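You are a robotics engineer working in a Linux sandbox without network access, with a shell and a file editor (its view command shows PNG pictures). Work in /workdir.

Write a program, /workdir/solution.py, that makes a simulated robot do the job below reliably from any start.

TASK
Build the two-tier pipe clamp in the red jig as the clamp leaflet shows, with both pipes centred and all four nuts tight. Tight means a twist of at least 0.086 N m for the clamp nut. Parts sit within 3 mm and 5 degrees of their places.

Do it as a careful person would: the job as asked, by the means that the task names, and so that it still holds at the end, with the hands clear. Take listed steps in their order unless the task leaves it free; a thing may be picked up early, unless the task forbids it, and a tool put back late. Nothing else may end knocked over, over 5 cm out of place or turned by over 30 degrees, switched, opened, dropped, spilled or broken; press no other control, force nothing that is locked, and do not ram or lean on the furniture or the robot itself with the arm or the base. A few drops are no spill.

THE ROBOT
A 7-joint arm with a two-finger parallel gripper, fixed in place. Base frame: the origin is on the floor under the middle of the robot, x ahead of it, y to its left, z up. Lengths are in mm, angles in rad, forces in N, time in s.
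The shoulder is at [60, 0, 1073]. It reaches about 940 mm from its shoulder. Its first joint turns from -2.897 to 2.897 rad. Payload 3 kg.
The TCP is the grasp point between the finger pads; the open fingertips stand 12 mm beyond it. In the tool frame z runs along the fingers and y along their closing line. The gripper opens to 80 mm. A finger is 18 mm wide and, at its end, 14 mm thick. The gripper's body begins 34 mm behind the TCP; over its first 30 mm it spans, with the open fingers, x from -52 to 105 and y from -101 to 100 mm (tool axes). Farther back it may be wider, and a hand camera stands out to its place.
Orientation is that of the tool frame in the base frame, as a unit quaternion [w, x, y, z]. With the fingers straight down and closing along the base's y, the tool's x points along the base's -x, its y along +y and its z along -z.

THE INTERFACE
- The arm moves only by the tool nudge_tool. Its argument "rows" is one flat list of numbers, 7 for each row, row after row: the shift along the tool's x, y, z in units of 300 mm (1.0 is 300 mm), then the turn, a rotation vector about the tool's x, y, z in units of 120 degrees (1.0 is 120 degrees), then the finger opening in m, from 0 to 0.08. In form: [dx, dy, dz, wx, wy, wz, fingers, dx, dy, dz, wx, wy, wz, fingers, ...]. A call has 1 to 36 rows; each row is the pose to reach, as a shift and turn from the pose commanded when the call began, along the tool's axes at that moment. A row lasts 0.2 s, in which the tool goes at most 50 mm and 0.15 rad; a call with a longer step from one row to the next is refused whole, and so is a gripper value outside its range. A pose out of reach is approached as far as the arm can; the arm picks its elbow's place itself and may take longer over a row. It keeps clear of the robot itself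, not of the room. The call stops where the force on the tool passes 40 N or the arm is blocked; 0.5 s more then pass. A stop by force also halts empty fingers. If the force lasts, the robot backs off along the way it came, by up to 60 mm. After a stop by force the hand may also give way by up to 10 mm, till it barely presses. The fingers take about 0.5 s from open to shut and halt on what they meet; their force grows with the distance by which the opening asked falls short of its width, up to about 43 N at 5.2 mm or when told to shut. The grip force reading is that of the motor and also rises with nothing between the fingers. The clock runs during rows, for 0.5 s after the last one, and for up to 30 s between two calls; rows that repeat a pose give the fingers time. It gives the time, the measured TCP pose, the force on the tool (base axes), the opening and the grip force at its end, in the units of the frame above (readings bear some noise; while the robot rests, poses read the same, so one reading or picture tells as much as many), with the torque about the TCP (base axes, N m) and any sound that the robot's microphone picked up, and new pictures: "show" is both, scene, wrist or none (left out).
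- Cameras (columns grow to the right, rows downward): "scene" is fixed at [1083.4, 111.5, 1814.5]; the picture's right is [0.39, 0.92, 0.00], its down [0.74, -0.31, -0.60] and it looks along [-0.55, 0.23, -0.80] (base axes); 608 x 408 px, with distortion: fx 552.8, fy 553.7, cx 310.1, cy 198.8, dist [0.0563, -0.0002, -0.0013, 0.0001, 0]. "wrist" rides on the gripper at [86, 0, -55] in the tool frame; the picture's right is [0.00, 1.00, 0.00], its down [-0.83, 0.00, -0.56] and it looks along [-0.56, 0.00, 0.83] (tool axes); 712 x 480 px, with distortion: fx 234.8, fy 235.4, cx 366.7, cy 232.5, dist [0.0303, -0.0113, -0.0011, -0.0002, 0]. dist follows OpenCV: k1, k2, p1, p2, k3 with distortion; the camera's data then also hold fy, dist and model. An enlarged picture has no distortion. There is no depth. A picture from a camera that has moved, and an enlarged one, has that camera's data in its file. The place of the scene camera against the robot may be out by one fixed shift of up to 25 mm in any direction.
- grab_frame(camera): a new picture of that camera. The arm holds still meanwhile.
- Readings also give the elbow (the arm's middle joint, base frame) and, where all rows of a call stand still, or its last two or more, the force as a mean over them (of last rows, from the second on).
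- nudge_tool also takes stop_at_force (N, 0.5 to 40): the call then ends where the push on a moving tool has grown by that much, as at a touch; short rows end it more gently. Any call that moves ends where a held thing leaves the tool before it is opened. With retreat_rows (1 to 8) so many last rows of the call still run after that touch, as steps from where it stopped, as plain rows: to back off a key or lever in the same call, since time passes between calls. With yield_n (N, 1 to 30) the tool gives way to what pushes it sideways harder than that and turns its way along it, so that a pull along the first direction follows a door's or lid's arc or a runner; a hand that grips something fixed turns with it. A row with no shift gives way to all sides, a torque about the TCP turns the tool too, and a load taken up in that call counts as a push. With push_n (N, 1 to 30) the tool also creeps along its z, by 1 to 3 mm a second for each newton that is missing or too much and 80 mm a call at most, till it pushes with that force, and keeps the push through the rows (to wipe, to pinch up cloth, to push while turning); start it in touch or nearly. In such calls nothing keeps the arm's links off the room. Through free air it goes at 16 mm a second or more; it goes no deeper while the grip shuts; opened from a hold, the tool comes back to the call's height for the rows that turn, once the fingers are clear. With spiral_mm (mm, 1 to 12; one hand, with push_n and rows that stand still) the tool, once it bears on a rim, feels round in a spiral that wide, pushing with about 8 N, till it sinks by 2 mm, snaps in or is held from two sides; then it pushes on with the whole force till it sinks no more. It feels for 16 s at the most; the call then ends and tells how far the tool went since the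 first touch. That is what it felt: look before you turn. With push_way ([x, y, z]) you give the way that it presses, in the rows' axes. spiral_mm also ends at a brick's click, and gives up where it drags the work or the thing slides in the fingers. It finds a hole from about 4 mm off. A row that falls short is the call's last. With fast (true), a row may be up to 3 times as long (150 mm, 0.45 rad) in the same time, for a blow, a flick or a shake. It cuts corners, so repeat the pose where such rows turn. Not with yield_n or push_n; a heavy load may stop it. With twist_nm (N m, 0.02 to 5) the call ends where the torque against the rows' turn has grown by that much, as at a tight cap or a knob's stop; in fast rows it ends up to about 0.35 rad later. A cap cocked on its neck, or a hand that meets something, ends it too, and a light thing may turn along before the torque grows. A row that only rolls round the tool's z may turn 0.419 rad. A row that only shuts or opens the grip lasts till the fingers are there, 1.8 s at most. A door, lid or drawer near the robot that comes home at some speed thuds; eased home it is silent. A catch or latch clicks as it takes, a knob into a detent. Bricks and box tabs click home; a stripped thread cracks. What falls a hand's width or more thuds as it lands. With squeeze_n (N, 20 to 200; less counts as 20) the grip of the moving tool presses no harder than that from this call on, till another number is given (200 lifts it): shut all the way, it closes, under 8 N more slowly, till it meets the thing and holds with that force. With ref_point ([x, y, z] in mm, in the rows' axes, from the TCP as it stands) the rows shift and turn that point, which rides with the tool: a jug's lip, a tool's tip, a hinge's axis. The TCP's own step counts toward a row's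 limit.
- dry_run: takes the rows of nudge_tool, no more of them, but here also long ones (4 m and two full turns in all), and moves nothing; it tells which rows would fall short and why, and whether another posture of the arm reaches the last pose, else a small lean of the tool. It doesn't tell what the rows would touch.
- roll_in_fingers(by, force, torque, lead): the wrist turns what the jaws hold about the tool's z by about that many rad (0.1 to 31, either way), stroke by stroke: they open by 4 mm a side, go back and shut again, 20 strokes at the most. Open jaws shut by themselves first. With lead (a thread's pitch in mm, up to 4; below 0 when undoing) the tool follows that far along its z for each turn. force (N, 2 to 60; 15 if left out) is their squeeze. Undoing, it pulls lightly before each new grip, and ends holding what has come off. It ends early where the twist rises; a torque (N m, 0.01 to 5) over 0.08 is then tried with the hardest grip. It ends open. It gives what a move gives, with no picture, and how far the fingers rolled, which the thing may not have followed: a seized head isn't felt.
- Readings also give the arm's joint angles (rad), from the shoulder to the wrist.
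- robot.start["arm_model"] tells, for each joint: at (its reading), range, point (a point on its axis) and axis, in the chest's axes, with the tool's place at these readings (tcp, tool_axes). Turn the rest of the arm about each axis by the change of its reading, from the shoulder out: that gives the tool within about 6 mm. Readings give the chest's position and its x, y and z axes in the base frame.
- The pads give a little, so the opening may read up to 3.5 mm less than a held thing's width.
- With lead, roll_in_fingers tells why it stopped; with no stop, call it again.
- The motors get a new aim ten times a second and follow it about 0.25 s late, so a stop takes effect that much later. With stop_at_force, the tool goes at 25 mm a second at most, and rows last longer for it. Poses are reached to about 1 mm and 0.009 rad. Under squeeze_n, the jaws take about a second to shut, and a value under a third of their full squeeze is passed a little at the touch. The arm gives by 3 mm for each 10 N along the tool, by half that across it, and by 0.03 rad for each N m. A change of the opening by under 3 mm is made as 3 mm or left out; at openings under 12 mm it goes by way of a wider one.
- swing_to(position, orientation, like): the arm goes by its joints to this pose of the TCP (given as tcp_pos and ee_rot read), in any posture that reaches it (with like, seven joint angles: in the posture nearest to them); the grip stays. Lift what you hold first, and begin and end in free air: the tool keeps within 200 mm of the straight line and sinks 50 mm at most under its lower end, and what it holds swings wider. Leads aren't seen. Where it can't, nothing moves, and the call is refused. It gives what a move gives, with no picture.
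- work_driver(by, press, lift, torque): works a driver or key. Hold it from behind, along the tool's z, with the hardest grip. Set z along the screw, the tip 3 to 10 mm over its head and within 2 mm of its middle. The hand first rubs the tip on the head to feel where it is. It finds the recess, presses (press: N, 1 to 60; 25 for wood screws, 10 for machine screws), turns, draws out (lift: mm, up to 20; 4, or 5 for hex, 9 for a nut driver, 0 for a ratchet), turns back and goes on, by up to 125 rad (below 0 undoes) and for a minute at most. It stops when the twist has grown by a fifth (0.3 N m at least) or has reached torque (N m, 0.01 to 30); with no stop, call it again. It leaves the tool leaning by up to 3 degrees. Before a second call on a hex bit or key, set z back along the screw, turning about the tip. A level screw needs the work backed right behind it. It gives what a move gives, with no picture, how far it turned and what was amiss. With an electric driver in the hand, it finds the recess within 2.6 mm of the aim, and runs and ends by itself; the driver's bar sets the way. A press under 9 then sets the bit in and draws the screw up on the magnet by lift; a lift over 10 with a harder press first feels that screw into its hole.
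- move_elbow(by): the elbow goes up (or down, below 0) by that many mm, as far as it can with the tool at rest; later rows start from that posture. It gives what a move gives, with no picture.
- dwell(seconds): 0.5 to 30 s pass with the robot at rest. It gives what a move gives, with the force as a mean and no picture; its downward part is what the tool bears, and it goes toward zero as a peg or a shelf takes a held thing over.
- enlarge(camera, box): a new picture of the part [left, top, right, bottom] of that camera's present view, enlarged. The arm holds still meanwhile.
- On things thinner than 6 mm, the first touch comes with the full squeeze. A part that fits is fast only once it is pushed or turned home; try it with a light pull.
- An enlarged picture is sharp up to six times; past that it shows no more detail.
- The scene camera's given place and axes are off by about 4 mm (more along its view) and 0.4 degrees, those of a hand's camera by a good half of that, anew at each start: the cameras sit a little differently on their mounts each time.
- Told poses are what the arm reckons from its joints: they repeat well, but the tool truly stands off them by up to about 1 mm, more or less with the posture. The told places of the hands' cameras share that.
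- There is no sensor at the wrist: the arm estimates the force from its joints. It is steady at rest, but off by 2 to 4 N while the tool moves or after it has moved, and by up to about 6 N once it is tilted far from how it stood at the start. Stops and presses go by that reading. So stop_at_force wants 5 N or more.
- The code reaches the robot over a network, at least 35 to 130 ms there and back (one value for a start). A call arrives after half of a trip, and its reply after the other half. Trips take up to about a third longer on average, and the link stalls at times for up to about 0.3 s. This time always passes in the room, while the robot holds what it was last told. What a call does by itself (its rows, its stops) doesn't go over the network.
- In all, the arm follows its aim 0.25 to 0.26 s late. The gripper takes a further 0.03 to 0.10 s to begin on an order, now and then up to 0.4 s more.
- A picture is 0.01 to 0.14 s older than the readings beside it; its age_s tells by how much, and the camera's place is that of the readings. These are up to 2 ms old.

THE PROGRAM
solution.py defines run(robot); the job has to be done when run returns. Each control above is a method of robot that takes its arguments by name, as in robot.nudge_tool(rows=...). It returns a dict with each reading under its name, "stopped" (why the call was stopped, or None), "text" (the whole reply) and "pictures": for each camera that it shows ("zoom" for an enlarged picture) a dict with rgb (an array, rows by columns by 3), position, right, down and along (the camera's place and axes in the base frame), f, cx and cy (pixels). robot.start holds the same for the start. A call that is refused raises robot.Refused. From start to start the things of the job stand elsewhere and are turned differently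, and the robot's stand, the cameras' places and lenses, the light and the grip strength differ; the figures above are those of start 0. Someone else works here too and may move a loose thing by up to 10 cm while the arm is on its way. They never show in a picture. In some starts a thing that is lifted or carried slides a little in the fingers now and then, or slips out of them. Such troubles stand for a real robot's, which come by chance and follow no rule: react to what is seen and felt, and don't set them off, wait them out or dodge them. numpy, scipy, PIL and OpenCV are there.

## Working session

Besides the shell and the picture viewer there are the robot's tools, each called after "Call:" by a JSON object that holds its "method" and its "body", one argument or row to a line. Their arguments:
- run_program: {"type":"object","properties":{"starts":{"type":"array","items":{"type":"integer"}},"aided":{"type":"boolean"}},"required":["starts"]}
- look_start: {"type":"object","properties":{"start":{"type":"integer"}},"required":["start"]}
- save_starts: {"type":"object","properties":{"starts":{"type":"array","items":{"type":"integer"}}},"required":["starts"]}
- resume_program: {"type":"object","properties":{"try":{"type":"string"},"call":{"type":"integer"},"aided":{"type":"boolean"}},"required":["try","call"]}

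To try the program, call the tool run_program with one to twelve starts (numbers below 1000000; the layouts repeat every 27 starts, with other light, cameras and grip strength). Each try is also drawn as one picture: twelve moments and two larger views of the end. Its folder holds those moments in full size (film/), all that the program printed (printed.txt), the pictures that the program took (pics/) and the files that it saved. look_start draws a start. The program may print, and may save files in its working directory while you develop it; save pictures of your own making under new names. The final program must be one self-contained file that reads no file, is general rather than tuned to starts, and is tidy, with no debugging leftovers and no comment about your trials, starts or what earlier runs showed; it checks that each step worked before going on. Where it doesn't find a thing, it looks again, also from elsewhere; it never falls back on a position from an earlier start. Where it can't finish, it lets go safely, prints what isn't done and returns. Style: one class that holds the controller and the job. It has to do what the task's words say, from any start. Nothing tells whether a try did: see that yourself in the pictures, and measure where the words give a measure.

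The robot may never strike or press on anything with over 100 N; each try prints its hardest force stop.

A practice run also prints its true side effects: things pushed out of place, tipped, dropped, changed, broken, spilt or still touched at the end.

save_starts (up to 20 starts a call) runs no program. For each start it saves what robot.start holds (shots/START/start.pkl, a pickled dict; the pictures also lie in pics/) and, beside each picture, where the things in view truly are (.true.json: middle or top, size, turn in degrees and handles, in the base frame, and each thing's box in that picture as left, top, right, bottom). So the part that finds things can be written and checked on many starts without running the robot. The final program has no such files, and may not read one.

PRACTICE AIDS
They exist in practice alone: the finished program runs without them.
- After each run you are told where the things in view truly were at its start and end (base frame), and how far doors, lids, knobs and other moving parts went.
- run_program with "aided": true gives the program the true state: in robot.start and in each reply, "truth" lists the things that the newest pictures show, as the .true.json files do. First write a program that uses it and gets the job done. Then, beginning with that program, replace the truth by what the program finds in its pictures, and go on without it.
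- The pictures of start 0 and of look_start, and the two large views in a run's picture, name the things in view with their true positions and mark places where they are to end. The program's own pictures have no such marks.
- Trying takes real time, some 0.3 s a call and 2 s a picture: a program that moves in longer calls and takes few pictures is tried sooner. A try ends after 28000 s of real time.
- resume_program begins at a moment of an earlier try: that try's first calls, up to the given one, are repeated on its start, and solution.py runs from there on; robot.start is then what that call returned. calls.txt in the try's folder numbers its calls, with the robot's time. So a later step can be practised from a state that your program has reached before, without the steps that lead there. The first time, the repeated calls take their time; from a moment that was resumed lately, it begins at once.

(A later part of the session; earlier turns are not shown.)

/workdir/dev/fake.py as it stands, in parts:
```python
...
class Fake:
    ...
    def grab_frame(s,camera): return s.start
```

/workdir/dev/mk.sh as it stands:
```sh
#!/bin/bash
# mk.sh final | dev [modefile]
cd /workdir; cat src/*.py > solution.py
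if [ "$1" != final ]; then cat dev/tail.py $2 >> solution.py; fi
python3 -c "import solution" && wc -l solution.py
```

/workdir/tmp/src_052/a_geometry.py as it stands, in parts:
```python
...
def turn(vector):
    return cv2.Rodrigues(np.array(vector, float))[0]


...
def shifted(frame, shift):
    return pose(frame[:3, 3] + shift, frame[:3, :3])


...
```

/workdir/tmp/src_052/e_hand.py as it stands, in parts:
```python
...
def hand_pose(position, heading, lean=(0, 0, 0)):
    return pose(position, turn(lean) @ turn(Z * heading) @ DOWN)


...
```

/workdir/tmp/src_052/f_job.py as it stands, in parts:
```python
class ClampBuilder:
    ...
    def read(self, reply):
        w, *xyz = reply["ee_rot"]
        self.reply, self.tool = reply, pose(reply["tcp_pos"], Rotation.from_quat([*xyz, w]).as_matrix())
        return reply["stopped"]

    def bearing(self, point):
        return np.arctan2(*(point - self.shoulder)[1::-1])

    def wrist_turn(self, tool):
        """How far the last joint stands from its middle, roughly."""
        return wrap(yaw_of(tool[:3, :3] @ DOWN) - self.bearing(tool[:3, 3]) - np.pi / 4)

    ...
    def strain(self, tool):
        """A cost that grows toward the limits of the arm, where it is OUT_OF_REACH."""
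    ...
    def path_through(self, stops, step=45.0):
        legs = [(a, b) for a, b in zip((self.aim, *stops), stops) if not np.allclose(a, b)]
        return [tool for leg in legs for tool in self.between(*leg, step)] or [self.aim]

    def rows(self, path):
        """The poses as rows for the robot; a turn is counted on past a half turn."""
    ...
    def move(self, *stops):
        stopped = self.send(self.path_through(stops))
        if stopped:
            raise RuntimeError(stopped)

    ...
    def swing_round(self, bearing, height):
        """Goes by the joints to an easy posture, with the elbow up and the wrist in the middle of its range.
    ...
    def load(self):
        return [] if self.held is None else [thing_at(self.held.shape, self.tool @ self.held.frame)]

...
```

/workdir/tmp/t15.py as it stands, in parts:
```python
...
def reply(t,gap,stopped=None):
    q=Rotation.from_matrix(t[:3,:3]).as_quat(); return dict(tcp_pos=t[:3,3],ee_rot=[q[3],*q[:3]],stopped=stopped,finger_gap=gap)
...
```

Call:
{"method": "run_program", "body": {
  "starts": [172,173,174,175,176,177,178,179,180,182,183,184]
}}

```text
start 172: the program ran to its end; ended at 1096 s after 642 calls; force stops 0; side effects: none; picture: runs/052_start172/film.png
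truly, at the start (base frame, mm): red clamp jig middle [331.0, 527.0, 760.0], turned -41.0 degrees; stud plate middle [404.0, 610.0, 807.0], turned -41.0 degrees; green half shell middle [157.0, 533.0, 759.0], turned -41.0 degrees; green half shell middle [139.0, 587.0, 759.0], turned 149.0 degrees; thick steel pipe middle [256.0, 440.0, 761.0], turned -132.0 degrees; green half shell middle [67.0, 612.0, 759.0], turned -41.0 degrees; green half shell middle [226.0, 612.0, 759.0], turned -41.0 degrees; gold spacer plate middle [361.0, 355.0, 759.0], turned -41.0 degrees; gold spacer plate middle [406.0, 316.0, 759.0], turned -41.0 degrees; black half shell middle [177.0, 805.0, 754.0], turned 132.0 degrees; black half shell middle [2.0, 681.0, 748.0], turned 139.0 degrees; thin steel pipe middle [547.0, 485.0, 758.0], turned 49.0 degrees; black half shell middle [295.0, 691.0, 757.0], turned -41.0 degrees; black half shell middle [250.0, 730.0, 757.0], turned -41.0 degrees; silver cover plate middle [426.0, 431.0, 760.0], turned -41.0 degrees; silver cover plate middle [472.0, 391.0, 760.0], turned -41.0 degrees
truly, at the end (base frame, mm): red clamp jig middle [332.0, 526.0, 760.0], turned -41.0 degrees; stud plate middle [332.0, 526.0, 815.0], turned -41.0 degrees; green half shell middle [293.0, 559.0, 782.0], turned -41.0 degrees; green half shell middle [370.0, 492.0, 782.0], turned 139.0 degrees; thick steel pipe middle [332.0, 526.0, 791.0], turned 49.0 degrees; green half shell middle [369.0, 493.0, 802.0], turned -41.0 degrees; green half shell middle [294.0, 558.0, 802.0], turned -41.0 degrees; gold spacer plate middle [295.0, 558.0, 814.0], turned -41.0 degrees; gold spacer plate middle [369.0, 492.0, 814.0], turned -39.0 degrees; black half shell middle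 [294.0, 558.0, 824.0], turned -41.0 degrees; black half shell middle [369.0, 492.0, 824.0], turned 139.0 degrees; thin steel pipe middle [332.0, 525.0, 831.0], turned 49.0 degrees; black half shell middle [294.0, 558.0, 840.0], turned -41.0 degrees; black half shell middle [369.0, 492.0, 840.0], turned -41.0 degrees; silver cover plate middle [294.0, 558.0, 851.0], turned -42.0 degrees; silver cover plate middle [369.0, 492.0, 851.0], turned -41.0 degrees
Going for the nut again: the nut could not be fitted as it was held.
Going for the nut again: the hand met something on its way to the nut.
Going for the nut again: the nut could not be fitted as it was held.
The clamp is built and its four nuts are tight.

start 173: the program ran to its end; ended at 1026 s after 619 calls; force stops 0; side effects: none; picture: runs/052_start173/film.png
truly, at the start (base frame, mm): red clamp jig middle [384.0, 426.0, 760.0], turned -7.0 degrees; stud plate middle [397.0, 535.0, 807.0], turned -7.0 degrees; green half shell middle [236.0, 333.0, 759.0], turned -7.0 degrees; green half shell middle [155.0, 562.0, 759.0], turned 171.0 degrees; thick steel pipe middle [370.0, 312.0, 761.0], turned -97.0 degrees; green half shell middle [117.0, 348.0, 759.0], turned -7.0 degrees; green half shell middle [249.0, 437.0, 759.0], turned -7.0 degrees; gold spacer plate middle [504.0, 300.0, 759.0], turned -7.0 degrees; gold spacer plate middle [564.0, 293.0, 759.0], turned -7.0 degrees; black half shell middle [137.0, 460.0, 757.0], turned -93.0 degrees; black half shell middle [94.0, 558.0, 753.0], turned -2.0 degrees; thin steel pipe middle [585.0, 512.0, 758.0], turned 83.0 degrees; black half shell middle [262.0, 542.0, 757.0], turned -7.0 degrees; black half shell middle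 [202.0, 549.0, 757.0], turned -7.0 degrees; silver cover plate middle [516.0, 400.0, 760.0], turned -7.0 degrees; silver cover plate middle [576.0, 392.0, 760.0], turned -7.0 degrees
truly, at the end (base frame, mm): red clamp jig middle [384.0, 425.0, 760.0], turned -7.0 degrees; stud plate middle [384.0, 425.0, 815.0], turned -7.0 degrees; green half shell middle [335.0, 432.0, 782.0], turned -7.0 degrees; green half shell middle [433.0, 420.0, 782.0], turned 173.0 degrees; thick steel pipe middle [384.0, 426.0, 791.0], turned -97.0 degrees; green half shell middle [434.0, 419.0, 802.0], turned -7.0 degrees; green half shell middle [335.0, 432.0, 802.0], turned -7.0 degrees; gold spacer plate middle [334.0, 431.0, 814.0], turned -7.0 degrees; gold spacer plate middle [433.0, 419.0, 814.0], turned -8.0 degrees; black half shell middle [335.0, 431.0, 824.0], turned -7.0 degrees; black half shell middle [433.0, 419.0, 824.0], turned -7.0 degrees; thin steel pipe middle [383.0, 425.0, 831.0], turned -97.0 degrees; black half shell middle [335.0, 431.0, 840.0], turned -7.0 degrees; black half shell middle [433.0, 419.0, 840.0], turned -7.0 degrees; silver cover plate middle [334.0, 432.0, 851.0], turned -7.0 degrees; silver cover plate middle [433.0, 420.0, 851.0], turned -7.0 degrees
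Going for the green half shell again: the green half shell was no longer where it had been seen.
Going for the nut again: the nut could not be fitted as it was held.
The clamp is built and its four nuts are tight.

start 174: the program ran to its end; ended at 1137 s after 670 calls; force stops 0; side effects: none; picture: runs/052_start174/film.png
truly, at the start (base frame, mm): red clamp jig middle [243.0, 614.0, 760.0], turned -1.0 degrees; stud plate middle [245.0, 724.0, 807.0], turned -1.0 degrees; green half shell middle [72.0, 510.0, 759.0], turned -4.0 degrees; green half shell middle [-133.0, 552.0, 750.0], turned -169.0 degrees; thick steel pipe middle [241.0, 499.0, 761.0], turned -91.0 degrees; green half shell middle [-14.0, 508.0, 759.0], turned -1.0 degrees; green half shell middle [108.0, 611.0, 759.0], turned -1.0 degrees; gold spacer plate middle [376.0, 502.0, 759.0], turned -1.0 degrees; gold spacer plate middle [436.0, 501.0, 759.0], turned -1.0 degrees; black half shell middle [-18.0, 724.0, 757.0], turned -36.0 degrees; black half shell middle [-32.0, 615.0, 757.0], turned 160.0 degrees; thin steel pipe middle [435.0, 721.0, 758.0], turned 89.0 degrees; black half shell middle [110.0, 716.0, 757.0], turned -1.0 degrees; black half shell middle [50.0, 717.0, 757.0], turned -1.0 degrees; silver cover plate middle [378.0, 602.0, 760.0], turned -1.0 degrees; silver cover plate middle [438.0, 601.0, 760.0], turned -1.0 degrees
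truly, at the end (base frame, mm): red clamp jig middle [243.0, 614.0, 760.0], turned -1.0 degrees; stud plate middle [244.0, 613.0, 815.0], turned -1.0 degrees; green half shell middle [194.0, 615.0, 782.0], turned -1.0 degrees; green half shell middle [293.0, 612.0, 782.0], turned 179.0 degrees; thick steel pipe middle [243.0, 614.0, 791.0], turned 89.0 degrees; green half shell middle [294.0, 612.0, 802.0], turned 0.0 degrees; green half shell middle [194.0, 615.0, 802.0], turned -1.0 degrees; gold spacer plate middle [194.0, 614.0, 814.0], turned 0.0 degrees; gold spacer plate middle [293.0, 611.0, 814.0], turned -1.0 degrees; black half shell middle [294.0, 613.0, 824.0], turned 180.0 degrees; black half shell middle [193.0, 613.0, 824.0], turned 179.0 degrees; thin steel pipe middle [244.0, 613.0, 831.0], turned -91.0 degrees; black half shell middle [193.0, 613.0, 840.0], turned 0.0 degrees; black half shell middle [293.0, 613.0, 840.0], turned 0.0 degrees; silver cover plate middle [194.0, 613.0, 851.0], turned 1.0 degrees; silver cover plate middle [294.0, 613.0, 851.0], turned -2.0 degrees
Going for the green half shell again: the green half shell was no longer where it had been seen.
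Going for the gold spacer plate again: the arm fell short.
Going for the nut again: the nut could not be fitted as it was held.
The clamp is built and its four nuts are tight.

start 175: the program ran to its end; ended at 1091 s after 632 calls; force stops 0; side effects: none; picture: runs/052_start175/film.png
truly, at the start (base frame, mm): red clamp jig middle [416.0, 558.0, 760.0], turned -47.0 degrees; stud plate middle [497.0, 632.0, 807.0], turned -47.0 degrees; green half shell middle [225.0, 570.0, 759.0], turned -94.0 degrees; green half shell middle [93.0, 742.0, 750.0], turned -125.0 degrees; thick steel pipe middle [332.0, 480.0, 761.0], turned -138.0 degrees; green half shell middle [162.0, 670.0, 759.0], turned -47.0 degrees; green half shell middle [321.0, 653.0, 759.0], turned -47.0 degrees; gold spacer plate middle [427.0, 384.0, 759.0], turned -47.0 degrees; gold spacer plate middle [468.0, 340.0, 759.0], turned -47.0 degrees; black half shell middle [187.0, 802.0, 748.0], turned 113.0 degrees; black half shell middle [336.0, 837.0, 757.0], turned -16.0 degrees; thin steel pipe middle [626.0, 493.0, 758.0], turned 43.0 degrees; black half shell middle [398.0, 725.0, 757.0], turned -47.0 degrees; black half shell middle [357.0, 769.0, 757.0], turned -47.0 degrees; silver cover plate middle [500.0, 452.0, 760.0], turned -47.0 degrees; silver cover plate middle [541.0, 408.0, 760.0], turned -47.0 degrees
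truly, at the end (base frame, mm): red clamp jig middle [416.0, 557.0, 760.0], turned -47.0 degrees; stud plate middle [416.0, 556.0, 815.0], turned -47.0 degrees; green half shell middle [381.0, 593.0, 782.0], turned -47.0 degrees; green half shell middle [449.0, 520.0, 782.0], turned 133.0 degrees; thick steel pipe middle [415.0, 556.0, 791.0], turned -137.0 degrees; green half shell middle [450.0, 520.0, 802.0], turned -47.0 degrees; green half shell middle [382.0, 592.0, 802.0], turned -47.0 degrees; gold spacer plate middle [382.0, 593.0, 814.0], turned -49.0 degrees; gold spacer plate middle [451.0, 520.0, 814.0], turned -47.0 degrees; black half shell middle [449.0, 520.0, 824.0], turned 133.0 degrees; black half shell middle [381.0, 593.0, 824.0], turned -47.0 degrees; thin steel pipe middle [416.0, 556.0, 831.0], turned -137.0 degrees; black half shell middle [381.0, 593.0, 840.0], turned -47.0 degrees; black half shell middle [450.0, 519.0, 840.0], turned -47.0 degrees; silver cover plate middle [382.0, 593.0, 851.0], turned -47.0 degrees; silver cover plate middle [450.0, 520.0, 851.0], turned -47.0 degrees
Going for the gold spacer plate again: stopped in row 4: the held thing left the tool.
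The clamp is built and its four nuts are tight.

start 176: the program ran to its end; ended at 1111 s after 694 calls; force stops 1, the hardest at 40 N; side effects: none; picture: runs/052_start176/film.png
truly, at the start (base frame, mm): red clamp jig middle [306.0, 437.0, 760.0], turned -4.0 degrees; stud plate middle [313.0, 547.0, 807.0], turned -4.0 degrees; green half shell middle [163.0, 337.0, 759.0], turned -4.0 degrees; green half shell middle [103.0, 341.0, 759.0], turned -4.0 degrees; thick steel pipe middle [298.0, 323.0, 761.0], turned -94.0 degrees; green half shell middle [44.0, 346.0, 759.0], turned -4.0 degrees; green half shell middle [171.0, 442.0, 759.0], turned -4.0 degrees; gold spacer plate middle [433.0, 318.0, 759.0], turned -4.0 degrees; gold spacer plate middle [493.0, 314.0, 759.0], turned -4.0 degrees; black half shell middle [37.0, 514.0, 757.0], turned -142.0 degrees; black half shell middle [-38.0, 402.0, 748.0], turned -27.0 degrees; thin steel pipe middle [503.0, 534.0, 758.0], turned 86.0 degrees; black half shell middle [178.0, 547.0, 757.0], turned -4.0 degrees; black half shell middle [118.0, 551.0, 757.0], turned -4.0 degrees; silver cover plate middle [440.0, 418.0, 760.0], turned -4.0 degrees; silver cover plate middle [500.0, 414.0, 760.0], turned -4.0 degrees
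truly, at the end (base frame, mm): red clamp jig middle [306.0, 436.0, 760.0], turned -4.0 degrees; stud plate middle [306.0, 436.0, 815.0], turned -5.0 degrees; green half shell middle [256.0, 441.0, 782.0], turned -5.0 degrees; green half shell middle [356.0, 432.0, 782.0], turned -5.0 degrees; thick steel pipe middle [306.0, 436.0, 791.0], turned 85.0 degrees; green half shell middle [356.0, 432.0, 802.0], turned -5.0 degrees; green half shell middle [256.0, 441.0, 802.0], turned -5.0 degrees; gold spacer plate middle [255.0, 440.0, 814.0], turned -5.0 degrees; gold spacer plate middle [355.0, 433.0, 814.0], turned -5.0 degrees; black half shell middle [256.0, 441.0, 824.0], turned 174.0 degrees; black half shell middle [355.0, 431.0, 824.0], turned 174.0 degrees; thin steel pipe middle [306.0, 436.0, 831.0], turned 84.0 degrees; black half shell middle [257.0, 441.0, 840.0], turned -5.0 degrees; black half shell middle [356.0, 431.0, 840.0], turned -6.0 degrees; silver cover plate middle [256.0, 440.0, 851.0], turned -6.0 degrees; silver cover plate middle [356.0, 431.0, 851.0], turned -6.0 degrees
Going for the gold spacer plate again: stopped in row 4: the held thing left the tool.
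Going for the nut again: the nut could not be fitted as it was held.
Going for the nut again: the nut could not be fitted as it was held.
Going for the nut again: the nut could not be fitted as it was held.
The clamp is built and its four nuts are tight.

start 177: the program ran to its end; ended at 1116 s after 656 calls; force stops 0; side effects: none; picture: runs/052_start177/film.png
truly, at the start (base frame, mm): red clamp jig middle [303.0, 559.0, 760.0], turned 4.0 degrees; stud plate middle [296.0, 669.0, 807.0], turned 4.0 degrees; green half shell middle [289.0, 387.0, 756.0], turned 117.0 degrees; green half shell middle [-33.0, 518.0, 750.0], turned -2.0 degrees; thick steel pipe middle [311.0, 445.0, 761.0], turned -87.0 degrees; green half shell middle [56.0, 433.0, 759.0], turned 4.0 degrees; green half shell middle [169.0, 546.0, 759.0], turned 4.0 degrees; gold spacer plate middle [445.0, 458.0, 759.0], turned 4.0 degrees; gold spacer plate middle [505.0, 462.0, 759.0], turned 4.0 degrees; black half shell middle [-31.0, 626.0, 748.0], turned 106.0 degrees; black half shell middle [103.0, 541.0, 757.0], turned 115.0 degrees; thin steel pipe middle [485.0, 682.0, 758.0], turned 94.0 degrees; black half shell middle [162.0, 650.0, 757.0], turned 4.0 degrees; black half shell middle [102.0, 646.0, 757.0], turned 4.0 degrees; silver cover plate middle [438.0, 558.0, 760.0], turned 4.0 degrees; silver cover plate middle [498.0, 562.0, 760.0], turned 4.0 degrees
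truly, at the end (base frame, mm): red clamp jig middle [303.0, 559.0, 760.0], turned 4.0 degrees; stud plate middle [304.0, 559.0, 815.0], turned 3.0 degrees; green half shell middle [354.0, 562.0, 782.0], turned 4.0 degrees; green half shell middle [254.0, 555.0, 782.0], turned 4.0 degrees; thick steel pipe middle [304.0, 559.0, 791.0], turned -86.0 degrees; green half shell middle [254.0, 556.0, 802.0], turned 4.0 degrees; green half shell middle [354.0, 563.0, 802.0], turned 4.0 degrees; gold spacer plate middle [353.0, 561.0, 814.0], turned 4.0 degrees; gold spacer plate middle [254.0, 556.0, 814.0], turned 1.0 degrees; black half shell middle [254.0, 556.0, 824.0], turned -177.0 degrees; black half shell middle [354.0, 562.0, 824.0], turned 3.0 degrees; thin steel pipe middle [304.0, 559.0, 831.0], turned -87.0 degrees; black half shell middle [354.0, 562.0, 840.0], turned 3.0 degrees; black half shell middle [254.0, 556.0, 840.0], turned 3.0 degrees; silver cover plate middle [353.0, 562.0, 851.0], turned 3.0 degrees; silver cover plate middle [255.0, 555.0, 851.0], turned 3.0 degrees
Going for the nut again: the nut could not be fitted as it was held.
Going for the nut again: the nut could not be fitted as it was held.
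The clamp is built and its four nuts are tight.

start 178: the program ran to its end; ended at 651 s after 661 calls; force stops 0; side effects: wp low0 is still touched; picture: runs/052_start178/film.png
truly, at the start (base frame, mm): red clamp jig middle [276.0, 478.0, 760.0], turned -2.0 degrees; stud plate middle [280.0, 588.0, 807.0], turned -2.0 degrees; green half shell middle [168.0, 307.0, 755.0], turned -110.0 degrees; green half shell middle [82.0, 321.0, 758.0], turned 30.0 degrees; thick steel pipe middle [271.0, 364.0, 761.0], turned -93.0 degrees; green half shell middle [16.0, 379.0, 759.0], turned -2.0 degrees; green half shell middle [141.0, 479.0, 759.0], turned -2.0 degrees; gold spacer plate middle [406.0, 363.0, 759.0], turned -2.0 degrees; gold spacer plate middle [466.0, 360.0, 759.0], turned -2.0 degrees; black half shell middle [-81.0, 647.0, 748.0], turned 146.0 degrees; black half shell middle [-17.0, 458.0, 757.0], turned 70.0 degrees; thin steel pipe middle [470.0, 580.0, 758.0], turned 88.0 degrees; black half shell middle [145.0, 584.0, 757.0], turned -2.0 degrees; black half shell middle [85.0, 587.0, 757.0], turned -2.0 degrees; silver cover plate middle [410.0, 463.0, 760.0], turned -2.0 degrees; silver cover plate middle [470.0, 460.0, 760.0], turned -2.0 degrees
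truly, at the end (base frame, mm): red clamp jig middle [276.0, 478.0, 760.0], turned -2.0 degrees; stud plate middle [276.0, 478.0, 815.0], turned -2.0 degrees; green half shell middle [169.0, 306.0, 897.0], turned -110.0 degrees; green half shell middle [82.0, 321.0, 758.0], turned 30.0 degrees; thick steel pipe middle [271.0, 364.0, 761.0], turned -93.0 degrees; green half shell middle [16.0, 379.0, 759.0], turned -2.0 degrees; green half shell middle [141.0, 479.0, 759.0], turned -2.0 degrees; gold spacer plate middle [406.0, 363.0, 759.0], turned -2.0 degrees; gold spacer plate middle [466.0, 360.0, 759.0], turned -2.0 degrees; black half shell middle [-81.0, 647.0, 748.0], turned 146.0 degrees; black half shell middle [-17.0, 458.0, 757.0], turned 70.0 degrees; thin steel pipe middle [470.0, 580.0, 758.0], turned 88.0 degrees; black half shell middle [145.0, 584.0, 757.0], turned -2.0 degrees; black half shell middle [85.0, 587.0, 757.0], turned -2.0 degrees; silver cover plate middle [410.0, 463.0, 760.0], turned -2.0 degrees; silver cover plate middle [470.0, 460.0, 760.0], turned -2.0 degrees
Going for the green half shell again: the arm reaches no place to lay the green half shell down.
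Going for the green half shell again: the arm reaches no place to lay the green half shell down.
Going for the green half shell again: the arm reaches no place to lay the green half shell down.
Going for the green half shell again: the arm reaches no place to lay the green half shell down.
Going for the green half shell again: the arm reaches no place to lay the green half shell down.
Going for the green half shell again: the arm reaches no place to lay the green half shell down.
Going for the green half shell again: the arm reaches no place to lay the green half shell down.
Going for the green half shell again: the arm reaches no place to lay the green half shell down.
Going for the green half shell again: the arm reaches no place to lay the green half shell down.
Going for the green half shell again: the arm reaches no place to lay the green half shell down.
Going for the green half shell again: the arm reaches no place to lay the green half shell down.
Stopped: the arm reaches no place to lay the green half shell down. Parts not fitted: green half shell, green half shell, thick pipe, green half shell, green half shell, gold spacer plate, gold spacer plate, black half shell, black half shell, thin pipe, black half shell, black half shell, silver cover plate, silver cover plate, nut, nut, nut, nut.
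The hand is not clear: the arm reaches no place to lay the green half shell down.

start 179: the program ran to its end; ended at 1223 s after 713 calls; force stops 1, the hardest at 40 N; side effects: none; picture: runs/052_start179/film.png
truly, at the start (base frame, mm): red clamp jig middle [385.0, 491.0, 760.0], turned -47.0 degrees; stud plate middle [466.0, 566.0, 807.0], turned -47.0 degrees; green half shell middle [213.0, 516.0, 759.0], turned -47.0 degrees; green half shell middle [149.0, 532.0, 759.0], turned 141.0 degrees; thick steel pipe middle [301.0, 413.0, 761.0], turned -138.0 degrees; green half shell middle [131.0, 604.0, 759.0], turned -47.0 degrees; green half shell middle [290.0, 587.0, 759.0], turned -47.0 degrees; gold spacer plate middle [396.0, 318.0, 759.0], turned -47.0 degrees; gold spacer plate middle [437.0, 274.0, 759.0], turned -47.0 degrees; black half shell middle [289.0, 778.0, 757.0], turned 176.0 degrees; black half shell middle [138.0, 698.0, 752.0], turned 161.0 degrees; thin steel pipe middle [595.0, 427.0, 758.0], turned 43.0 degrees; black half shell middle [367.0, 658.0, 757.0], turned -47.0 degrees; black half shell middle [326.0, 702.0, 757.0], turned -47.0 degrees; silver cover plate middle [469.0, 386.0, 760.0], turned -47.0 degrees; silver cover plate middle [510.0, 341.0, 760.0], turned -47.0 degrees
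truly, at the end (base frame, mm): red clamp jig middle [385.0, 491.0, 760.0], turned -48.0 degrees; stud plate middle [384.0, 490.0, 815.0], turned -48.0 degrees; green half shell middle [351.0, 528.0, 782.0], turned -48.0 degrees; green half shell middle [418.0, 454.0, 782.0], turned 132.0 degrees; thick steel pipe middle [385.0, 491.0, 791.0], turned 42.0 degrees; green half shell middle [419.0, 453.0, 802.0], turned -48.0 degrees; green half shell middle [351.0, 527.0, 802.0], turned -48.0 degrees; gold spacer plate middle [350.0, 527.0, 814.0], turned -48.0 degrees; gold spacer plate middle [419.0, 453.0, 814.0], turned -49.0 degrees; black half shell middle [351.0, 527.0, 824.0], turned 133.0 degrees; black half shell middle [418.0, 454.0, 824.0], turned 133.0 degrees; thin steel pipe middle [385.0, 490.0, 831.0], turned 43.0 degrees; black half shell middle [350.0, 527.0, 840.0], turned -47.0 degrees; black half shell middle [418.0, 454.0, 840.0], turned -47.0 degrees; silver cover plate middle [351.0, 526.0, 851.0], turned -48.0 degrees; silver cover plate middle [418.0, 453.0, 851.0], turned -48.0 degrees
Going for the green half shell again: stopped in row 4: the held thing left the tool.
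Going for the green half shell again: stopped in row 4: the held thing left the tool.
Going for the gold spacer plate again: stopped in row 4: the held thing left the tool.
Going for the gold spacer plate again: stopped in row 4: the held thing left the tool.
Going for the silver cover plate again: stopped in row 4: the held thing left the tool.
Going for the nut again: the nut could not be fitted as it was held.
The clamp is built and its four nuts are tight.

start 180: the program ran to its end; ended at 1172 s after 705 calls; force stops 0; side effects: none; picture: runs/052_start180/film.png
truly, at the start (base frame, mm): red clamp jig middle [376.0, 610.0, 760.0], turned -1.0 degrees; stud plate middle [379.0, 720.0, 807.0], turned -1.0 degrees; green half shell middle [238.0, 503.0, 759.0], turned -1.0 degrees; green half shell middle [14.0, 519.0, 750.0], turned 54.0 degrees; thick steel pipe middle [373.0, 495.0, 761.0], turned -92.0 degrees; green half shell middle [118.0, 506.0, 759.0], turned -1.0 degrees; green half shell middle [241.0, 608.0, 759.0], turned -1.0 degrees; gold spacer plate middle [508.0, 496.0, 759.0], turned -1.0 degrees; gold spacer plate middle [568.0, 495.0, 759.0], turned -1.0 degrees; black half shell middle [101.0, 739.0, 757.0], turned -44.0 degrees; black half shell middle [165.0, 595.0, 757.0], turned -160.0 degrees; thin steel pipe middle [569.0, 715.0, 758.0], turned 89.0 degrees; black half shell middle [244.0, 713.0, 757.0], turned -1.0 degrees; black half shell middle [184.0, 715.0, 757.0], turned -1.0 degrees; silver cover plate middle [511.0, 596.0, 760.0], turned -1.0 degrees; silver cover plate middle [571.0, 595.0, 760.0], turned -1.0 degrees
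truly, at the end (base frame, mm): red clamp jig middle [377.0, 609.0, 760.0], turned -2.0 degrees; stud plate middle [377.0, 609.0, 815.0], turned -2.0 degrees; green half shell middle [327.0, 610.0, 782.0], turned -2.0 degrees; green half shell middle [427.0, 607.0, 782.0], turned -2.0 degrees; thick steel pipe middle [377.0, 609.0, 791.0], turned 88.0 degrees; green half shell middle [428.0, 607.0, 802.0], turned -2.0 degrees; green half shell middle [326.0, 610.0, 802.0], turned -1.0 degrees; gold spacer plate middle [327.0, 610.0, 814.0], turned 0.0 degrees; gold spacer plate middle [427.0, 607.0, 814.0], turned -1.0 degrees; black half shell middle [426.0, 608.0, 824.0], turned 179.0 degrees; black half shell middle [328.0, 610.0, 824.0], turned 179.0 degrees; thin steel pipe middle [378.0, 609.0, 831.0], turned -91.0 degrees; black half shell middle [327.0, 610.0, 840.0], turned -1.0 degrees; black half shell middle [426.0, 608.0, 840.0], turned -1.0 degrees; silver cover plate middle [327.0, 610.0, 851.0], turned -1.0 degrees; silver cover plate middle [427.0, 607.0, 851.0], turned -1.0 degrees
Going for the thin pipe again: the hand met something on its way to the thin pipe.
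Going for the thin pipe again: the thin pipe could not be fitted as it was held.
Going for the nut again: the nut could not be fitted as it was held.
The clamp is built and its four nuts are tight.

start 182: the program ran to its end; ended at 1183 s after 713 calls; force stops 0; side effects: none; picture: runs/052_start182/film.png
truly, at the start (base frame, mm): red clamp jig middle [441.0, 425.0, 760.0], turned -4.0 degrees; stud plate middle [449.0, 535.0, 807.0], turned -4.0 degrees; green half shell middle [308.0, 266.0, 757.0], turned 105.0 degrees; green half shell middle [247.0, 340.0, 759.0], turned -87.0 degrees; thick steel pipe middle [433.0, 311.0, 761.0], turned -95.0 degrees; green half shell middle [179.0, 334.0, 759.0], turned -4.0 degrees; green half shell middle [306.0, 430.0, 759.0], turned -4.0 degrees; gold spacer plate middle [568.0, 306.0, 759.0], turned -4.0 degrees; gold spacer plate middle [628.0, 301.0, 759.0], turned -4.0 degrees; black half shell middle [72.0, 309.0, 748.0], turned -127.0 degrees; black half shell middle [207.0, 601.0, 757.0], turned 159.0 degrees; thin steel pipe middle [639.0, 521.0, 758.0], turned 86.0 degrees; black half shell middle [314.0, 535.0, 757.0], turned -4.0 degrees; black half shell middle [254.0, 539.0, 757.0], turned -4.0 degrees; silver cover plate middle [575.0, 406.0, 760.0], turned -4.0 degrees; silver cover plate middle [635.0, 401.0, 760.0], turned -4.0 degrees
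truly, at the end (base frame, mm): red clamp jig middle [441.0, 425.0, 760.0], turned -4.0 degrees; stud plate middle [442.0, 424.0, 815.0], turned -4.0 degrees; green half shell middle [392.0, 428.0, 782.0], turned 175.0 degrees; green half shell middle [492.0, 420.0, 782.0], turned 175.0 degrees; thick steel pipe middle [441.0, 424.0, 791.0], turned -95.0 degrees; green half shell middle [491.0, 420.0, 802.0], turned -5.0 degrees; green half shell middle [392.0, 428.0, 802.0], turned -5.0 degrees; gold spacer plate middle [392.0, 428.0, 814.0], turned -4.0 degrees; gold spacer plate middle [491.0, 420.0, 814.0], turned -4.0 degrees; black half shell middle [492.0, 420.0, 824.0], turned 176.0 degrees; black half shell middle [391.0, 428.0, 824.0], turned 176.0 degrees; thin steel pipe middle [441.0, 424.0, 831.0], turned -94.0 degrees; black half shell middle [391.0, 428.0, 840.0], turned -4.0 degrees; black half shell middle [492.0, 420.0, 840.0], turned -4.0 degrees; silver cover plate middle [392.0, 428.0, 851.0], turned -4.0 degrees; silver cover plate middle [491.0, 420.0, 851.0], turned -5.0 degrees
Going for the black half shell again: the black half shell was no longer where it had been seen.
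Going for the nut again: the nut could not be fitted as it was held.
Going for the nut again: the nut could not be fitted as it was held.
Going for the nut again: the nut could not be fitted as it was held.
Going for the nut again: the nut could not be fitted as it was held.
The clamp is built and its four nuts are tight.

start 183: the program ran to its end; ended at 1050 s after 619 calls; force stops 0; side effects: none; picture: runs/052_start183/film.png
truly, at the start (base frame, mm): red clamp jig middle [266.0, 494.0, 760.0], turned -47.0 degrees; stud plate middle [346.0, 569.0, 807.0], turned -47.0 degrees; green half shell middle [93.0, 517.0, 759.0], turned -47.0 degrees; green half shell middle [109.0, 617.0, 759.0], turned -36.0 degrees; thick steel pipe middle [182.0, 415.0, 761.0], turned -137.0 degrees; green half shell middle [11.0, 604.0, 759.0], turned -47.0 degrees; green half shell middle [169.0, 589.0, 759.0], turned -47.0 degrees; gold spacer plate middle [278.0, 320.0, 759.0], turned -47.0 degrees; gold spacer plate middle [319.0, 276.0, 759.0], turned -47.0 degrees; black half shell middle [-21.0, 713.0, 748.0], turned 31.0 degrees; black half shell middle [110.0, 718.0, 757.0], turned -55.0 degrees; thin steel pipe middle [476.0, 430.0, 758.0], turned 43.0 degrees; black half shell middle [246.0, 660.0, 757.0], turned -47.0 degrees; black half shell middle [205.0, 704.0, 757.0], turned -47.0 degrees; silver cover plate middle [351.0, 388.0, 760.0], turned -47.0 degrees; silver cover plate middle [392.0, 345.0, 760.0], turned -47.0 degrees
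truly, at the end (base frame, mm): red clamp jig middle [266.0, 494.0, 760.0], turned -47.0 degrees; stud plate middle [266.0, 494.0, 815.0], turned -47.0 degrees; green half shell middle [232.0, 530.0, 782.0], turned -47.0 degrees; green half shell middle [301.0, 457.0, 782.0], turned -47.0 degrees; thick steel pipe middle [267.0, 493.0, 791.0], turned -137.0 degrees; green half shell middle [300.0, 457.0, 802.0], turned -47.0 degrees; green half shell middle [232.0, 531.0, 802.0], turned -47.0 degrees; gold spacer plate middle [232.0, 529.0, 814.0], turned -47.0 degrees; gold spacer plate middle [300.0, 457.0, 814.0], turned -46.0 degrees; black half shell middle [300.0, 457.0, 824.0], turned -47.0 degrees; black half shell middle [231.0, 530.0, 824.0], turned -47.0 degrees; thin steel pipe middle [266.0, 494.0, 831.0], turned 43.0 degrees; black half shell middle [232.0, 530.0, 840.0], turned -47.0 degrees; black half shell middle [300.0, 458.0, 840.0], turned -47.0 degrees; silver cover plate middle [232.0, 531.0, 851.0], turned -46.0 degrees; silver cover plate middle [300.0, 456.0, 851.0], turned -48.0 degrees
The clamp is built and its four nuts are tight.

start 184: the program ran to its end; ended at 1100 s after 642 calls; force stops 0; side effects: none; picture: runs/052_start184/film.png
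truly, at the start (base frame, mm): red clamp jig middle [286.0, 575.0, 760.0], turned -2.0 degrees; stud plate middle [289.0, 685.0, 807.0], turned -2.0 degrees; green half shell middle [147.0, 469.0, 759.0], turned -2.0 degrees; green half shell middle [87.0, 471.0, 759.0], turned -2.0 degrees; thick steel pipe middle [282.0, 460.0, 761.0], turned -92.0 degrees; green half shell middle [27.0, 473.0, 759.0], turned -2.0 degrees; green half shell middle [151.0, 574.0, 759.0], turned -2.0 degrees; gold spacer plate middle [417.0, 461.0, 759.0], turned -2.0 degrees; gold spacer plate middle [477.0, 459.0, 759.0], turned -2.0 degrees; black half shell middle [-79.0, 502.0, 748.0], turned -178.0 degrees; thin steel pipe middle [479.0, 679.0, 758.0], turned 88.0 degrees; black half shell middle [154.0, 679.0, 757.0], turned -2.0 degrees; black half shell middle [94.0, 681.0, 757.0], turned -2.0 degrees; silver cover plate middle [420.0, 561.0, 760.0], turned -2.0 degrees; silver cover plate middle [480.0, 559.0, 760.0], turned -2.0 degrees; clamp nut middle [703.0, 565.0, 744.0], turned -126.0 degrees
truly, at the end (base frame, mm): red clamp jig middle [286.0, 575.0, 760.0], turned -2.0 degrees; stud plate middle [286.0, 574.0, 815.0], turned -2.0 degrees; green half shell middle [235.0, 576.0, 782.0], turned -2.0 degrees; green half shell middle [336.0, 572.0, 782.0], turned -2.0 degrees; thick steel pipe middle [285.0, 574.0, 791.0], turned 88.0 degrees; green half shell middle [336.0, 573.0, 802.0], turned -2.0 degrees; green half shell middle [236.0, 577.0, 802.0], turned -2.0 degrees; gold spacer plate middle [236.0, 577.0, 814.0], turned -2.0 degrees; gold spacer plate middle [335.0, 573.0, 814.0], turned -2.0 degrees; black half shell middle [235.0, 576.0, 824.0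], turned 178.0 degrees; black half shell middle [335.0, 573.0, 824.0], turned 178.0 degrees; thin steel pipe middle [285.0, 574.0, 831.0], turned -92.0 degrees; black half shell middle [236.0, 576.0, 840.0], turned -2.0 degrees; black half shell middle [336.0, 573.0, 840.0], turned 0.0 degrees; silver cover plate middle [236.0, 576.0, 851.0], turned -2.0 degrees; silver cover plate middle [335.0, 572.0, 851.0], turned -1.0 degrees
Going for the nut again: the nut could not be fitted as it was held.
Going for the nut again: the nut could not be fitted as it was held.
The clamp is built and its four nuts are tight.
```

```bash
cd /workdir; cmp solution.py tmp/final_052.py && echo same; grep -v dry_run runs/052_start178/calls.txt | tail -32 | tr '\n' ';'; echo; grep -n -i "force\|stop" runs/052_start176/calls.txt runs/052_start179/calls.txt | head -20; ls runs/052_start178/pics | tail -6; ls runs | tail -3
```

```text
same
81 97.5 s enlarge;82 99.1 s nudge_tool;83 100.1 s nudge_tool;84 100.9 s nudge_tool;85 101.7 s nudge_tool;86 103.2 s nudge_tool;87 104.2 s nudge_tool;88 105.1 s nudge_tool;89 105.2 s enlarge;90 106.0 s enlarge;91 107.3 s nudge_tool;93 112.6 s nudge_tool;94 112.7 s enlarge;96 114.3 s nudge_tool;97 115.4 s nudge_tool;98 116.2 s nudge_tool;99 117.1 s nudge_tool;100 118.7 s nudge_tool;101 120.3 s nudge_tool;102 122.7 s nudge_tool;103 122.8 s enlarge;161 133.9 s nudge_tool;203 145.2 s nudge_tool;245 158.1 s nudge_tool;287 172.8 s nudge_tool;329 189.6 s nudge_tool;371 209.8 s nudge_tool;413 246.0 s nudge_tool;455 294.6 s nudge_tool;497 349.1 s nudge_tool;539 413.0 s nudge_tool;581 486.9 s nudge_tool;
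107_zoom.json
107_zoom.png
112_zoom.json
112_zoom.png
122_zoom.json
122_zoom.png
052_start182
052_start183
052_start184
```

View /workdir/runs/052_start178/film.png

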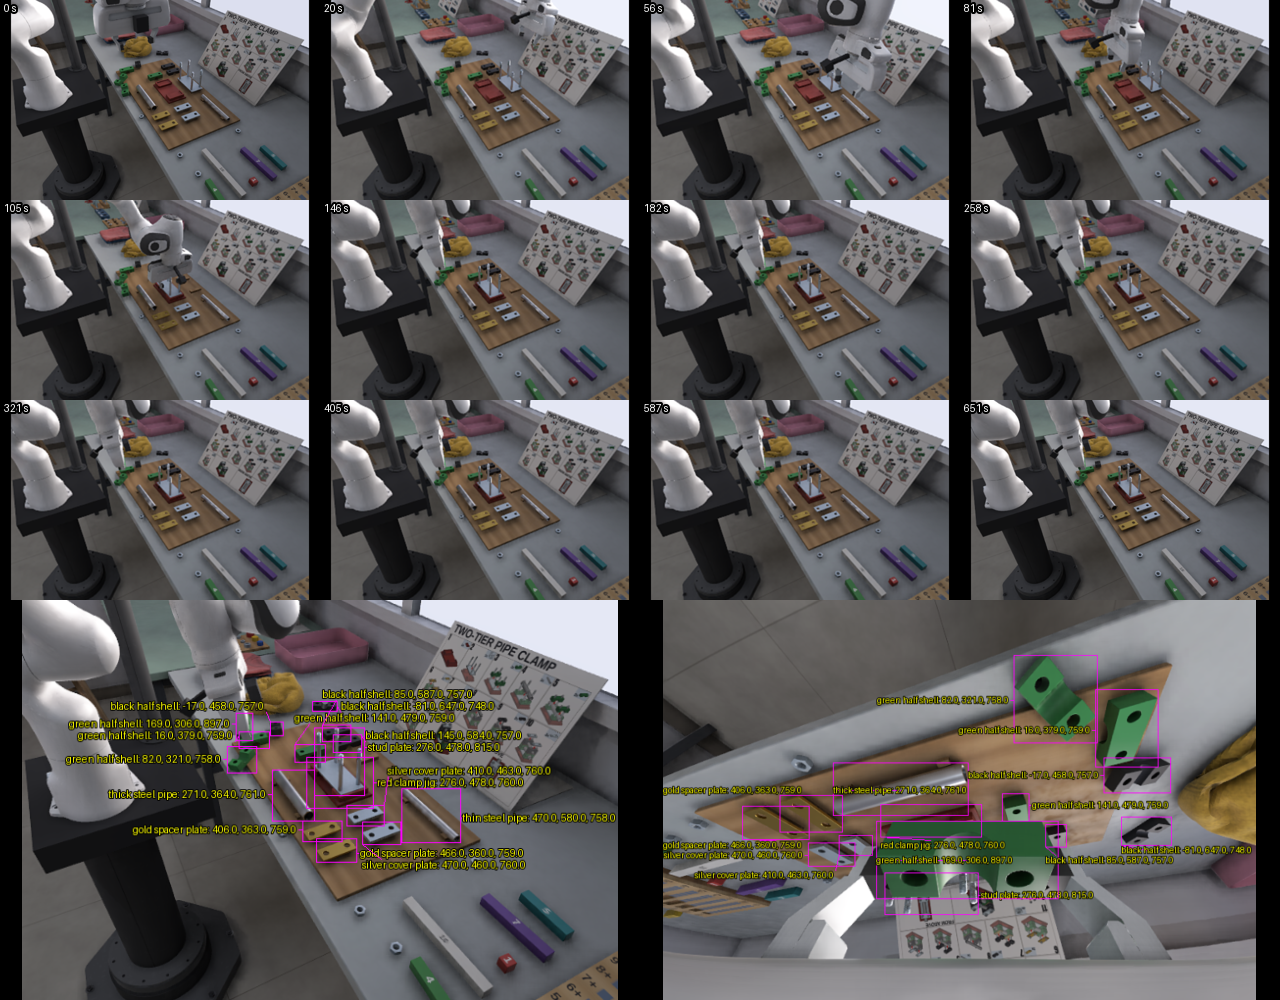

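```bash
cd /workdir && cat > dev/m_res178.py <<'EOF'
MAXSET,MAXREAL=9,3000
_run=run
def run(robot):
    robot.start['pictures']=robot.grab_frame(camera='wrist')['pictures']; robot.start.setdefault('arm_model',{'point':[[60,0,0]]})
    _run(robot)
def MODE(b,log):
    r=b.robot; print(b.reply['text'][:700]); print('wt',b.wrist_turn(b.tool),'strain',b.strain(b.tool),'z',b.tool[:3,2]*10); b.opening=0
    def dr(name,*t):
        print(name, r.dry_run(rows=b.rows(b.path_through(t)))['text'][:170])
    dr('stay',b.aim)
    out=turn(Z*b.bearing(b.aim[:3,3]))@X
    for v in [50*out,150*out,50*X,-50*X,50*Z,-50*Z,-140*Z]:
        dr(str(v),shifted(b.aim,np.array(v,float)))
    for yaw in (-0.03,3.11):
        t=hand_pose((326,476,900),yaw); dr('fit %.1f'%b.wrist_turn(t),t); dr('  via out',shifted(b.aim,150*out),t)
EOF
dev/mk.sh dev dev/m_res178.py
```

```text
1822 solution.py
```

Call:
{"method": "resume_program", "body": {
  "try": "052_start178",
  "call": 103
}}

```text
start 178: the program ran to its end; ended at 125 s after 13 calls; force stops 0; side effects: wp low0 is still touched; picture: runs/053_start178/film.png
truly, at the start (base frame, mm): red clamp jig middle [276.0, 478.0, 760.0], turned -2.0 degrees; stud plate middle [280.0, 588.0, 807.0], turned -2.0 degrees; green half shell middle [168.0, 307.0, 755.0], turned -110.0 degrees; green half shell middle [82.0, 321.0, 758.0], turned 30.0 degrees; thick steel pipe middle [271.0, 364.0, 761.0], turned -93.0 degrees; green half shell middle [16.0, 379.0, 759.0], turned -2.0 degrees; green half shell middle [141.0, 479.0, 759.0], turned -2.0 degrees; gold spacer plate middle [406.0, 363.0, 759.0], turned -2.0 degrees; gold spacer plate middle [466.0, 360.0, 759.0], turned -2.0 degrees; black half shell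 middle [-81.0, 647.0, 748.0], turned 146.0 degrees; black half shell middle [-17.0, 458.0, 757.0], turned 70.0 degrees; thin steel pipe middle [470.0, 580.0, 758.0], turned 88.0 degrees; black half shell middle [145.0, 584.0, 757.0], turned -2.0 degrees; black half shell middle [85.0, 587.0, 757.0], turned -2.0 degrees; silver cover plate middle [410.0, 463.0, 760.0], turned -2.0 degrees; silver cover plate middle [470.0, 460.0, 760.0], turned -2.0 degrees
truly, at the end (base frame, mm): red clamp jig middle [276.0, 478.0, 760.0], turned -2.0 degrees; stud plate middle [276.0, 478.0, 815.0], turned -2.0 degrees; green half shell middle [169.0, 306.0, 897.0], turned -110.0 degrees; green half shell middle [82.0, 321.0, 758.0], turned 30.0 degrees; thick steel pipe middle [271.0, 364.0, 761.0], turned -93.0 degrees; green half shell middle [16.0, 379.0, 759.0], turned -2.0 degrees; green half shell middle [141.0, 479.0, 759.0], turned -2.0 degrees; gold spacer plate middle [406.0, 363.0, 759.0], turned -2.0 degrees; gold spacer plate middle [466.0, 360.0, 759.0], turned -2.0 degrees; black half shell middle [-81.0, 647.0, 748.0], turned 146.0 degrees; black half shell middle [-17.0, 458.0, 757.0], turned 70.0 degrees; thin steel pipe middle [470.0, 580.0, 758.0], turned 88.0 degrees; black half shell middle [145.0, 584.0, 757.0], turned -2.0 degrees; black half shell middle [85.0, 587.0, 757.0], turned -2.0 degrees; silver cover plate middle [410.0, 463.0, 760.0], turned -2.0 degrees; silver cover plate middle [470.0, 460.0, 760.0], turned -2.0 degrees
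2.12 times; it has an f, cx and cy of its own
wt -0.7810028217552691 strain 0.1732034998380414 z [ 0.2  2.2 -9.7]
stay every row is in reach
[16.8 47.1  0. ] every row is in reach
[ 50.5 141.2   0. ] every row is in reach
[50.  0.  0.] every row is in reach
[-50.  -0.  -0.] every row is in reach
[ 0.  0. 50.] every row is in reach
[ -0.  -0. -50.] every row is in reach
[  -0.   -0. -140.] every row is in reach
fit -1.9 would fall short: row 4, 5, 6, 7, 8, 9, 10 (row 4: joint 5, 6 at its end (1 is at the shoulder); short by 7.0 mm and 0.035 rad; another posture of the arm reaches the las
  via out would fall short: row 5, 6, 7, 8, 9, 10, 11, 12, 13 (row 5: joint 5, 6 at its end (1 is at the shoulder); short by 12.0 mm and 0.14 rad; another posture of the arm reache
fit 1.3 would fall short: row 6, 7, 8, 9, 10, 11, 12, 13, 14 (row 6: joint 5, 6, 7 at its end (1 is at the shoulder); short by 14.0 mm and 0.122 rad; another posture of the arm r
  via out would fall short: row 5, 6, 7, 8, 9, 10, 11, 12, 13, 14, 15, 16, 17 (row 5: joint 5, 6 at its end (1 is at the shoulder); short by 7.0 mm and 0.105 rad; another posture o
built 0 real 2 []
```

```bash
cd /workdir && python3 - <<'EOF'
import pickle
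d=pickle.load(open('/workdir/shots/154/start.pkl','rb')); print(d['arm_model']['range'], d['arm_model']['axis'])
EOF
cat > dev/m_res178.py <<'EOF'
MAXSET,MAXREAL=9,3000
_run=run
def run(robot):
    robot.start['pictures']=robot.grab_frame(camera='wrist')['pictures']; robot.start.setdefault('arm_model',{'point':[[60,0,0]]})
    _run(robot)
def MODE(b,log):
    r=b.robot; b.read(r.dwell(seconds=0.5)); print(b.reply['joint angles'],b.reply['elbow']); b.opening=0
    def dr(name,*t):
        print(name, r.dry_run(rows=b.rows(b.path_through(t)))['text'][:100])
    out=turn(Z*b.bearing(b.aim[:3,3]))@X
    for k in range(3): b.move(shifted(b.aim,out*60+Z*50)); print(b.reply['joint angles'])
    b.swing_round(b.bearing(b.aim[:3,3]),1080); print(b.reply['joint angles'],b.reply['finger_gap'],b.reply['clock'])
    for yaw in (-0.03,3.11):
        t=hand_pose((326,476,900),yaw); dr('fit %.1f'%b.wrist_turn(t),t)
EOF
dev/mk.sh dev dev/m_res178.py; grep -h "taken gap" runs/0[2-5]*/log.txt | sed 's/.*q \[//; s/\]//' | python3 -c "
import sys,numpy as np
q=np.array([[float(x) for x in l.split()] for l in sys.stdin]); print(len(q)); np.set_printoptions(precision=2,suppress=True)
print(np.percentile(q,[0,0.5,2,10,50,90,98,99.5,100],axis=0)); print(q[np.abs(q[:,4])>1.2])"; grep -h "DRY" runs/0[2-5]*/log.txt | sed 's/.*(row [0-9]*: //; s/;.*//' | cut -c1-40 | sort | uniq -c | sort -rn | head
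```

```text
[[-2.86234, 2.86234], [-1.72788, 1.72788], [-2.86234, 2.86234], [0.10472, 3.03687], [-2.86234, 2.86234], [-0.57596, 3.12414], [-3.64774, 2.07694]] [[0.0, 0.0, 1.0], [-0.8248, 0.5655, 0.0], [-0.4003, -0.5838, 0.7064], [-0.8132, -0.1291, -0.5675], [0.0129, 0.9708, -0.2394], [-0.9999, 0.0132, -0.0004], [0.0004, -0.0005, -1.0]]
1821 solution.py
1372
[[-2.1  -1.2  -1.5   0.9  -2.2   0.1  -3.4 ]
 [-1.71 -1.1  -1.    0.9  -1.2   0.3  -2.9 ]
 [-0.9  -0.5  -0.8   0.9  -1.    0.5  -2.7 ]
 [ 0.1  -0.2  -0.4   1.1  -0.6   0.5  -2.2 ]
 [ 0.9   0.5   0.3   2.   -0.1   0.8  -1.  ]
 [ 1.6   1.    0.9   2.7   0.3   1.1   1.2 ]
 [ 2.1   1.1   1.9   2.9   0.7   1.3   1.7 ]
 [ 2.3   1.2   2.31  3.    1.    1.5   1.8 ]
 [ 2.5   1.2   2.4   3.    1.1   2.    1.9 ]]
[[ 0.   1.2  1.2  1.8 -1.3  1.1 -1.4]
 [ 0.6  0.4  0.   2.1 -1.3  0.5 -1.2]
 [ 1.6  0.2 -0.4  2.4 -1.3  0.8 -0.7]
 [ 1.3  0.3 -0.8  2.3 -2.2  0.2 -0.5]
 [ 0.5  0.4  0.1  2.1 -1.4  0.5 -1.2]]
    509 the arm would meet the robot's body
    311 joint 7 at its end (1 is at the shoulder
     93 joint 2, 7 at its end (1 is at the shoul
      5 the arm is stretched
      4 joint 4 at its end (1 is at the shoulder
      3 joint 5, 6 at its end (1 is at the shoul
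      3 joint 2 at its end (1 is at the shoulder
      1 joint 5, 6, 7 at its end (1 is at the sh
      1 joint 4, 7 at its end (1 is at the shoul
      1 joint 1, 7 at its end (1 is at the shoul
```

Call:
{"method": "resume_program", "body": {
  "try": "052_start178",
  "call": 103
}}

```text
start 178: the program ran to its end; ended at 128 s after 5 calls; force stops 0; side effects: wp low0 is still touched; picture: runs/054_start178/film.png
truly, at the start (base frame, mm): red clamp jig middle [276.0, 478.0, 760.0], turned -2.0 degrees; stud plate middle [280.0, 588.0, 807.0], turned -2.0 degrees; green half shell middle [168.0, 307.0, 755.0], turned -110.0 degrees; green half shell middle [82.0, 321.0, 758.0], turned 30.0 degrees; thick steel pipe middle [271.0, 364.0, 761.0], turned -93.0 degrees; green half shell middle [16.0, 379.0, 759.0], turned -2.0 degrees; green half shell middle [141.0, 479.0, 759.0], turned -2.0 degrees; gold spacer plate middle [406.0, 363.0, 759.0], turned -2.0 degrees; gold spacer plate middle [466.0, 360.0, 759.0], turned -2.0 degrees; black half shell middle [-81.0, 647.0, 748.0], turned 146.0 degrees; black half shell middle [-17.0, 458.0, 757.0], turned 70.0 degrees; thin steel pipe middle [470.0, 580.0, 758.0], turned 88.0 degrees; black half shell middle [145.0, 584.0, 757.0], turned -2.0 degrees; black half shell middle [85.0, 587.0, 757.0], turned -2.0 degrees; silver cover plate middle [410.0, 463.0, 760.0], turned -2.0 degrees; silver cover plate middle [470.0, 460.0, 760.0], turned -2.0 degrees
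truly, at the end (base frame, mm): red clamp jig middle [276.0, 478.0, 760.0], turned -2.0 degrees; stud plate middle [276.0, 478.0, 815.0], turned -2.0 degrees; green half shell middle [189.0, 363.0, 948.0], turned -110.0 degrees; green half shell middle [82.0, 321.0, 758.0], turned 30.0 degrees; thick steel pipe middle [271.0, 364.0, 761.0], turned -93.0 degrees; green half shell middle [16.0, 379.0, 759.0], turned -2.0 degrees; green half shell middle [141.0, 479.0, 759.0], turned -2.0 degrees; gold spacer plate middle [406.0, 363.0, 759.0], turned -2.0 degrees; gold spacer plate middle [466.0, 360.0, 759.0], turned -2.0 degrees; black half shell middle [-81.0, 647.0, 748.0], turned 146.0 degrees; black half shell middle [-17.0, 458.0, 757.0], turned 70.0 degrees; thin steel pipe middle [470.0, 580.0, 758.0], turned 88.0 degrees; black half shell middle [145.0, 584.0, 757.0], turned -2.0 degrees; black half shell middle [85.0, 587.0, 757.0], turned -2.0 degrees; silver cover plate middle [410.0, 463.0, 760.0], turned -2.0 degrees; silver cover plate middle [470.0, 460.0, 760.0], turned -2.0 degrees
[-0.351, 0.319, 1.744, 2.592, 2.466, -0.464, -2.419] [169.0, 47.1, 1376.9]
[-0.166, 0.197, 1.473, 2.323, 2.854, -0.571, -2.864]
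50)); print(b.reply['joint angles'])
                       ~~~~~~^^^^^^^^^^^^^^^^^^^^^^^^^^^^
  File "solution.py", line 896, in move
    raise RuntimeError(stopped)
RuntimeError: the arm fell short

built 0 real 3 []
```

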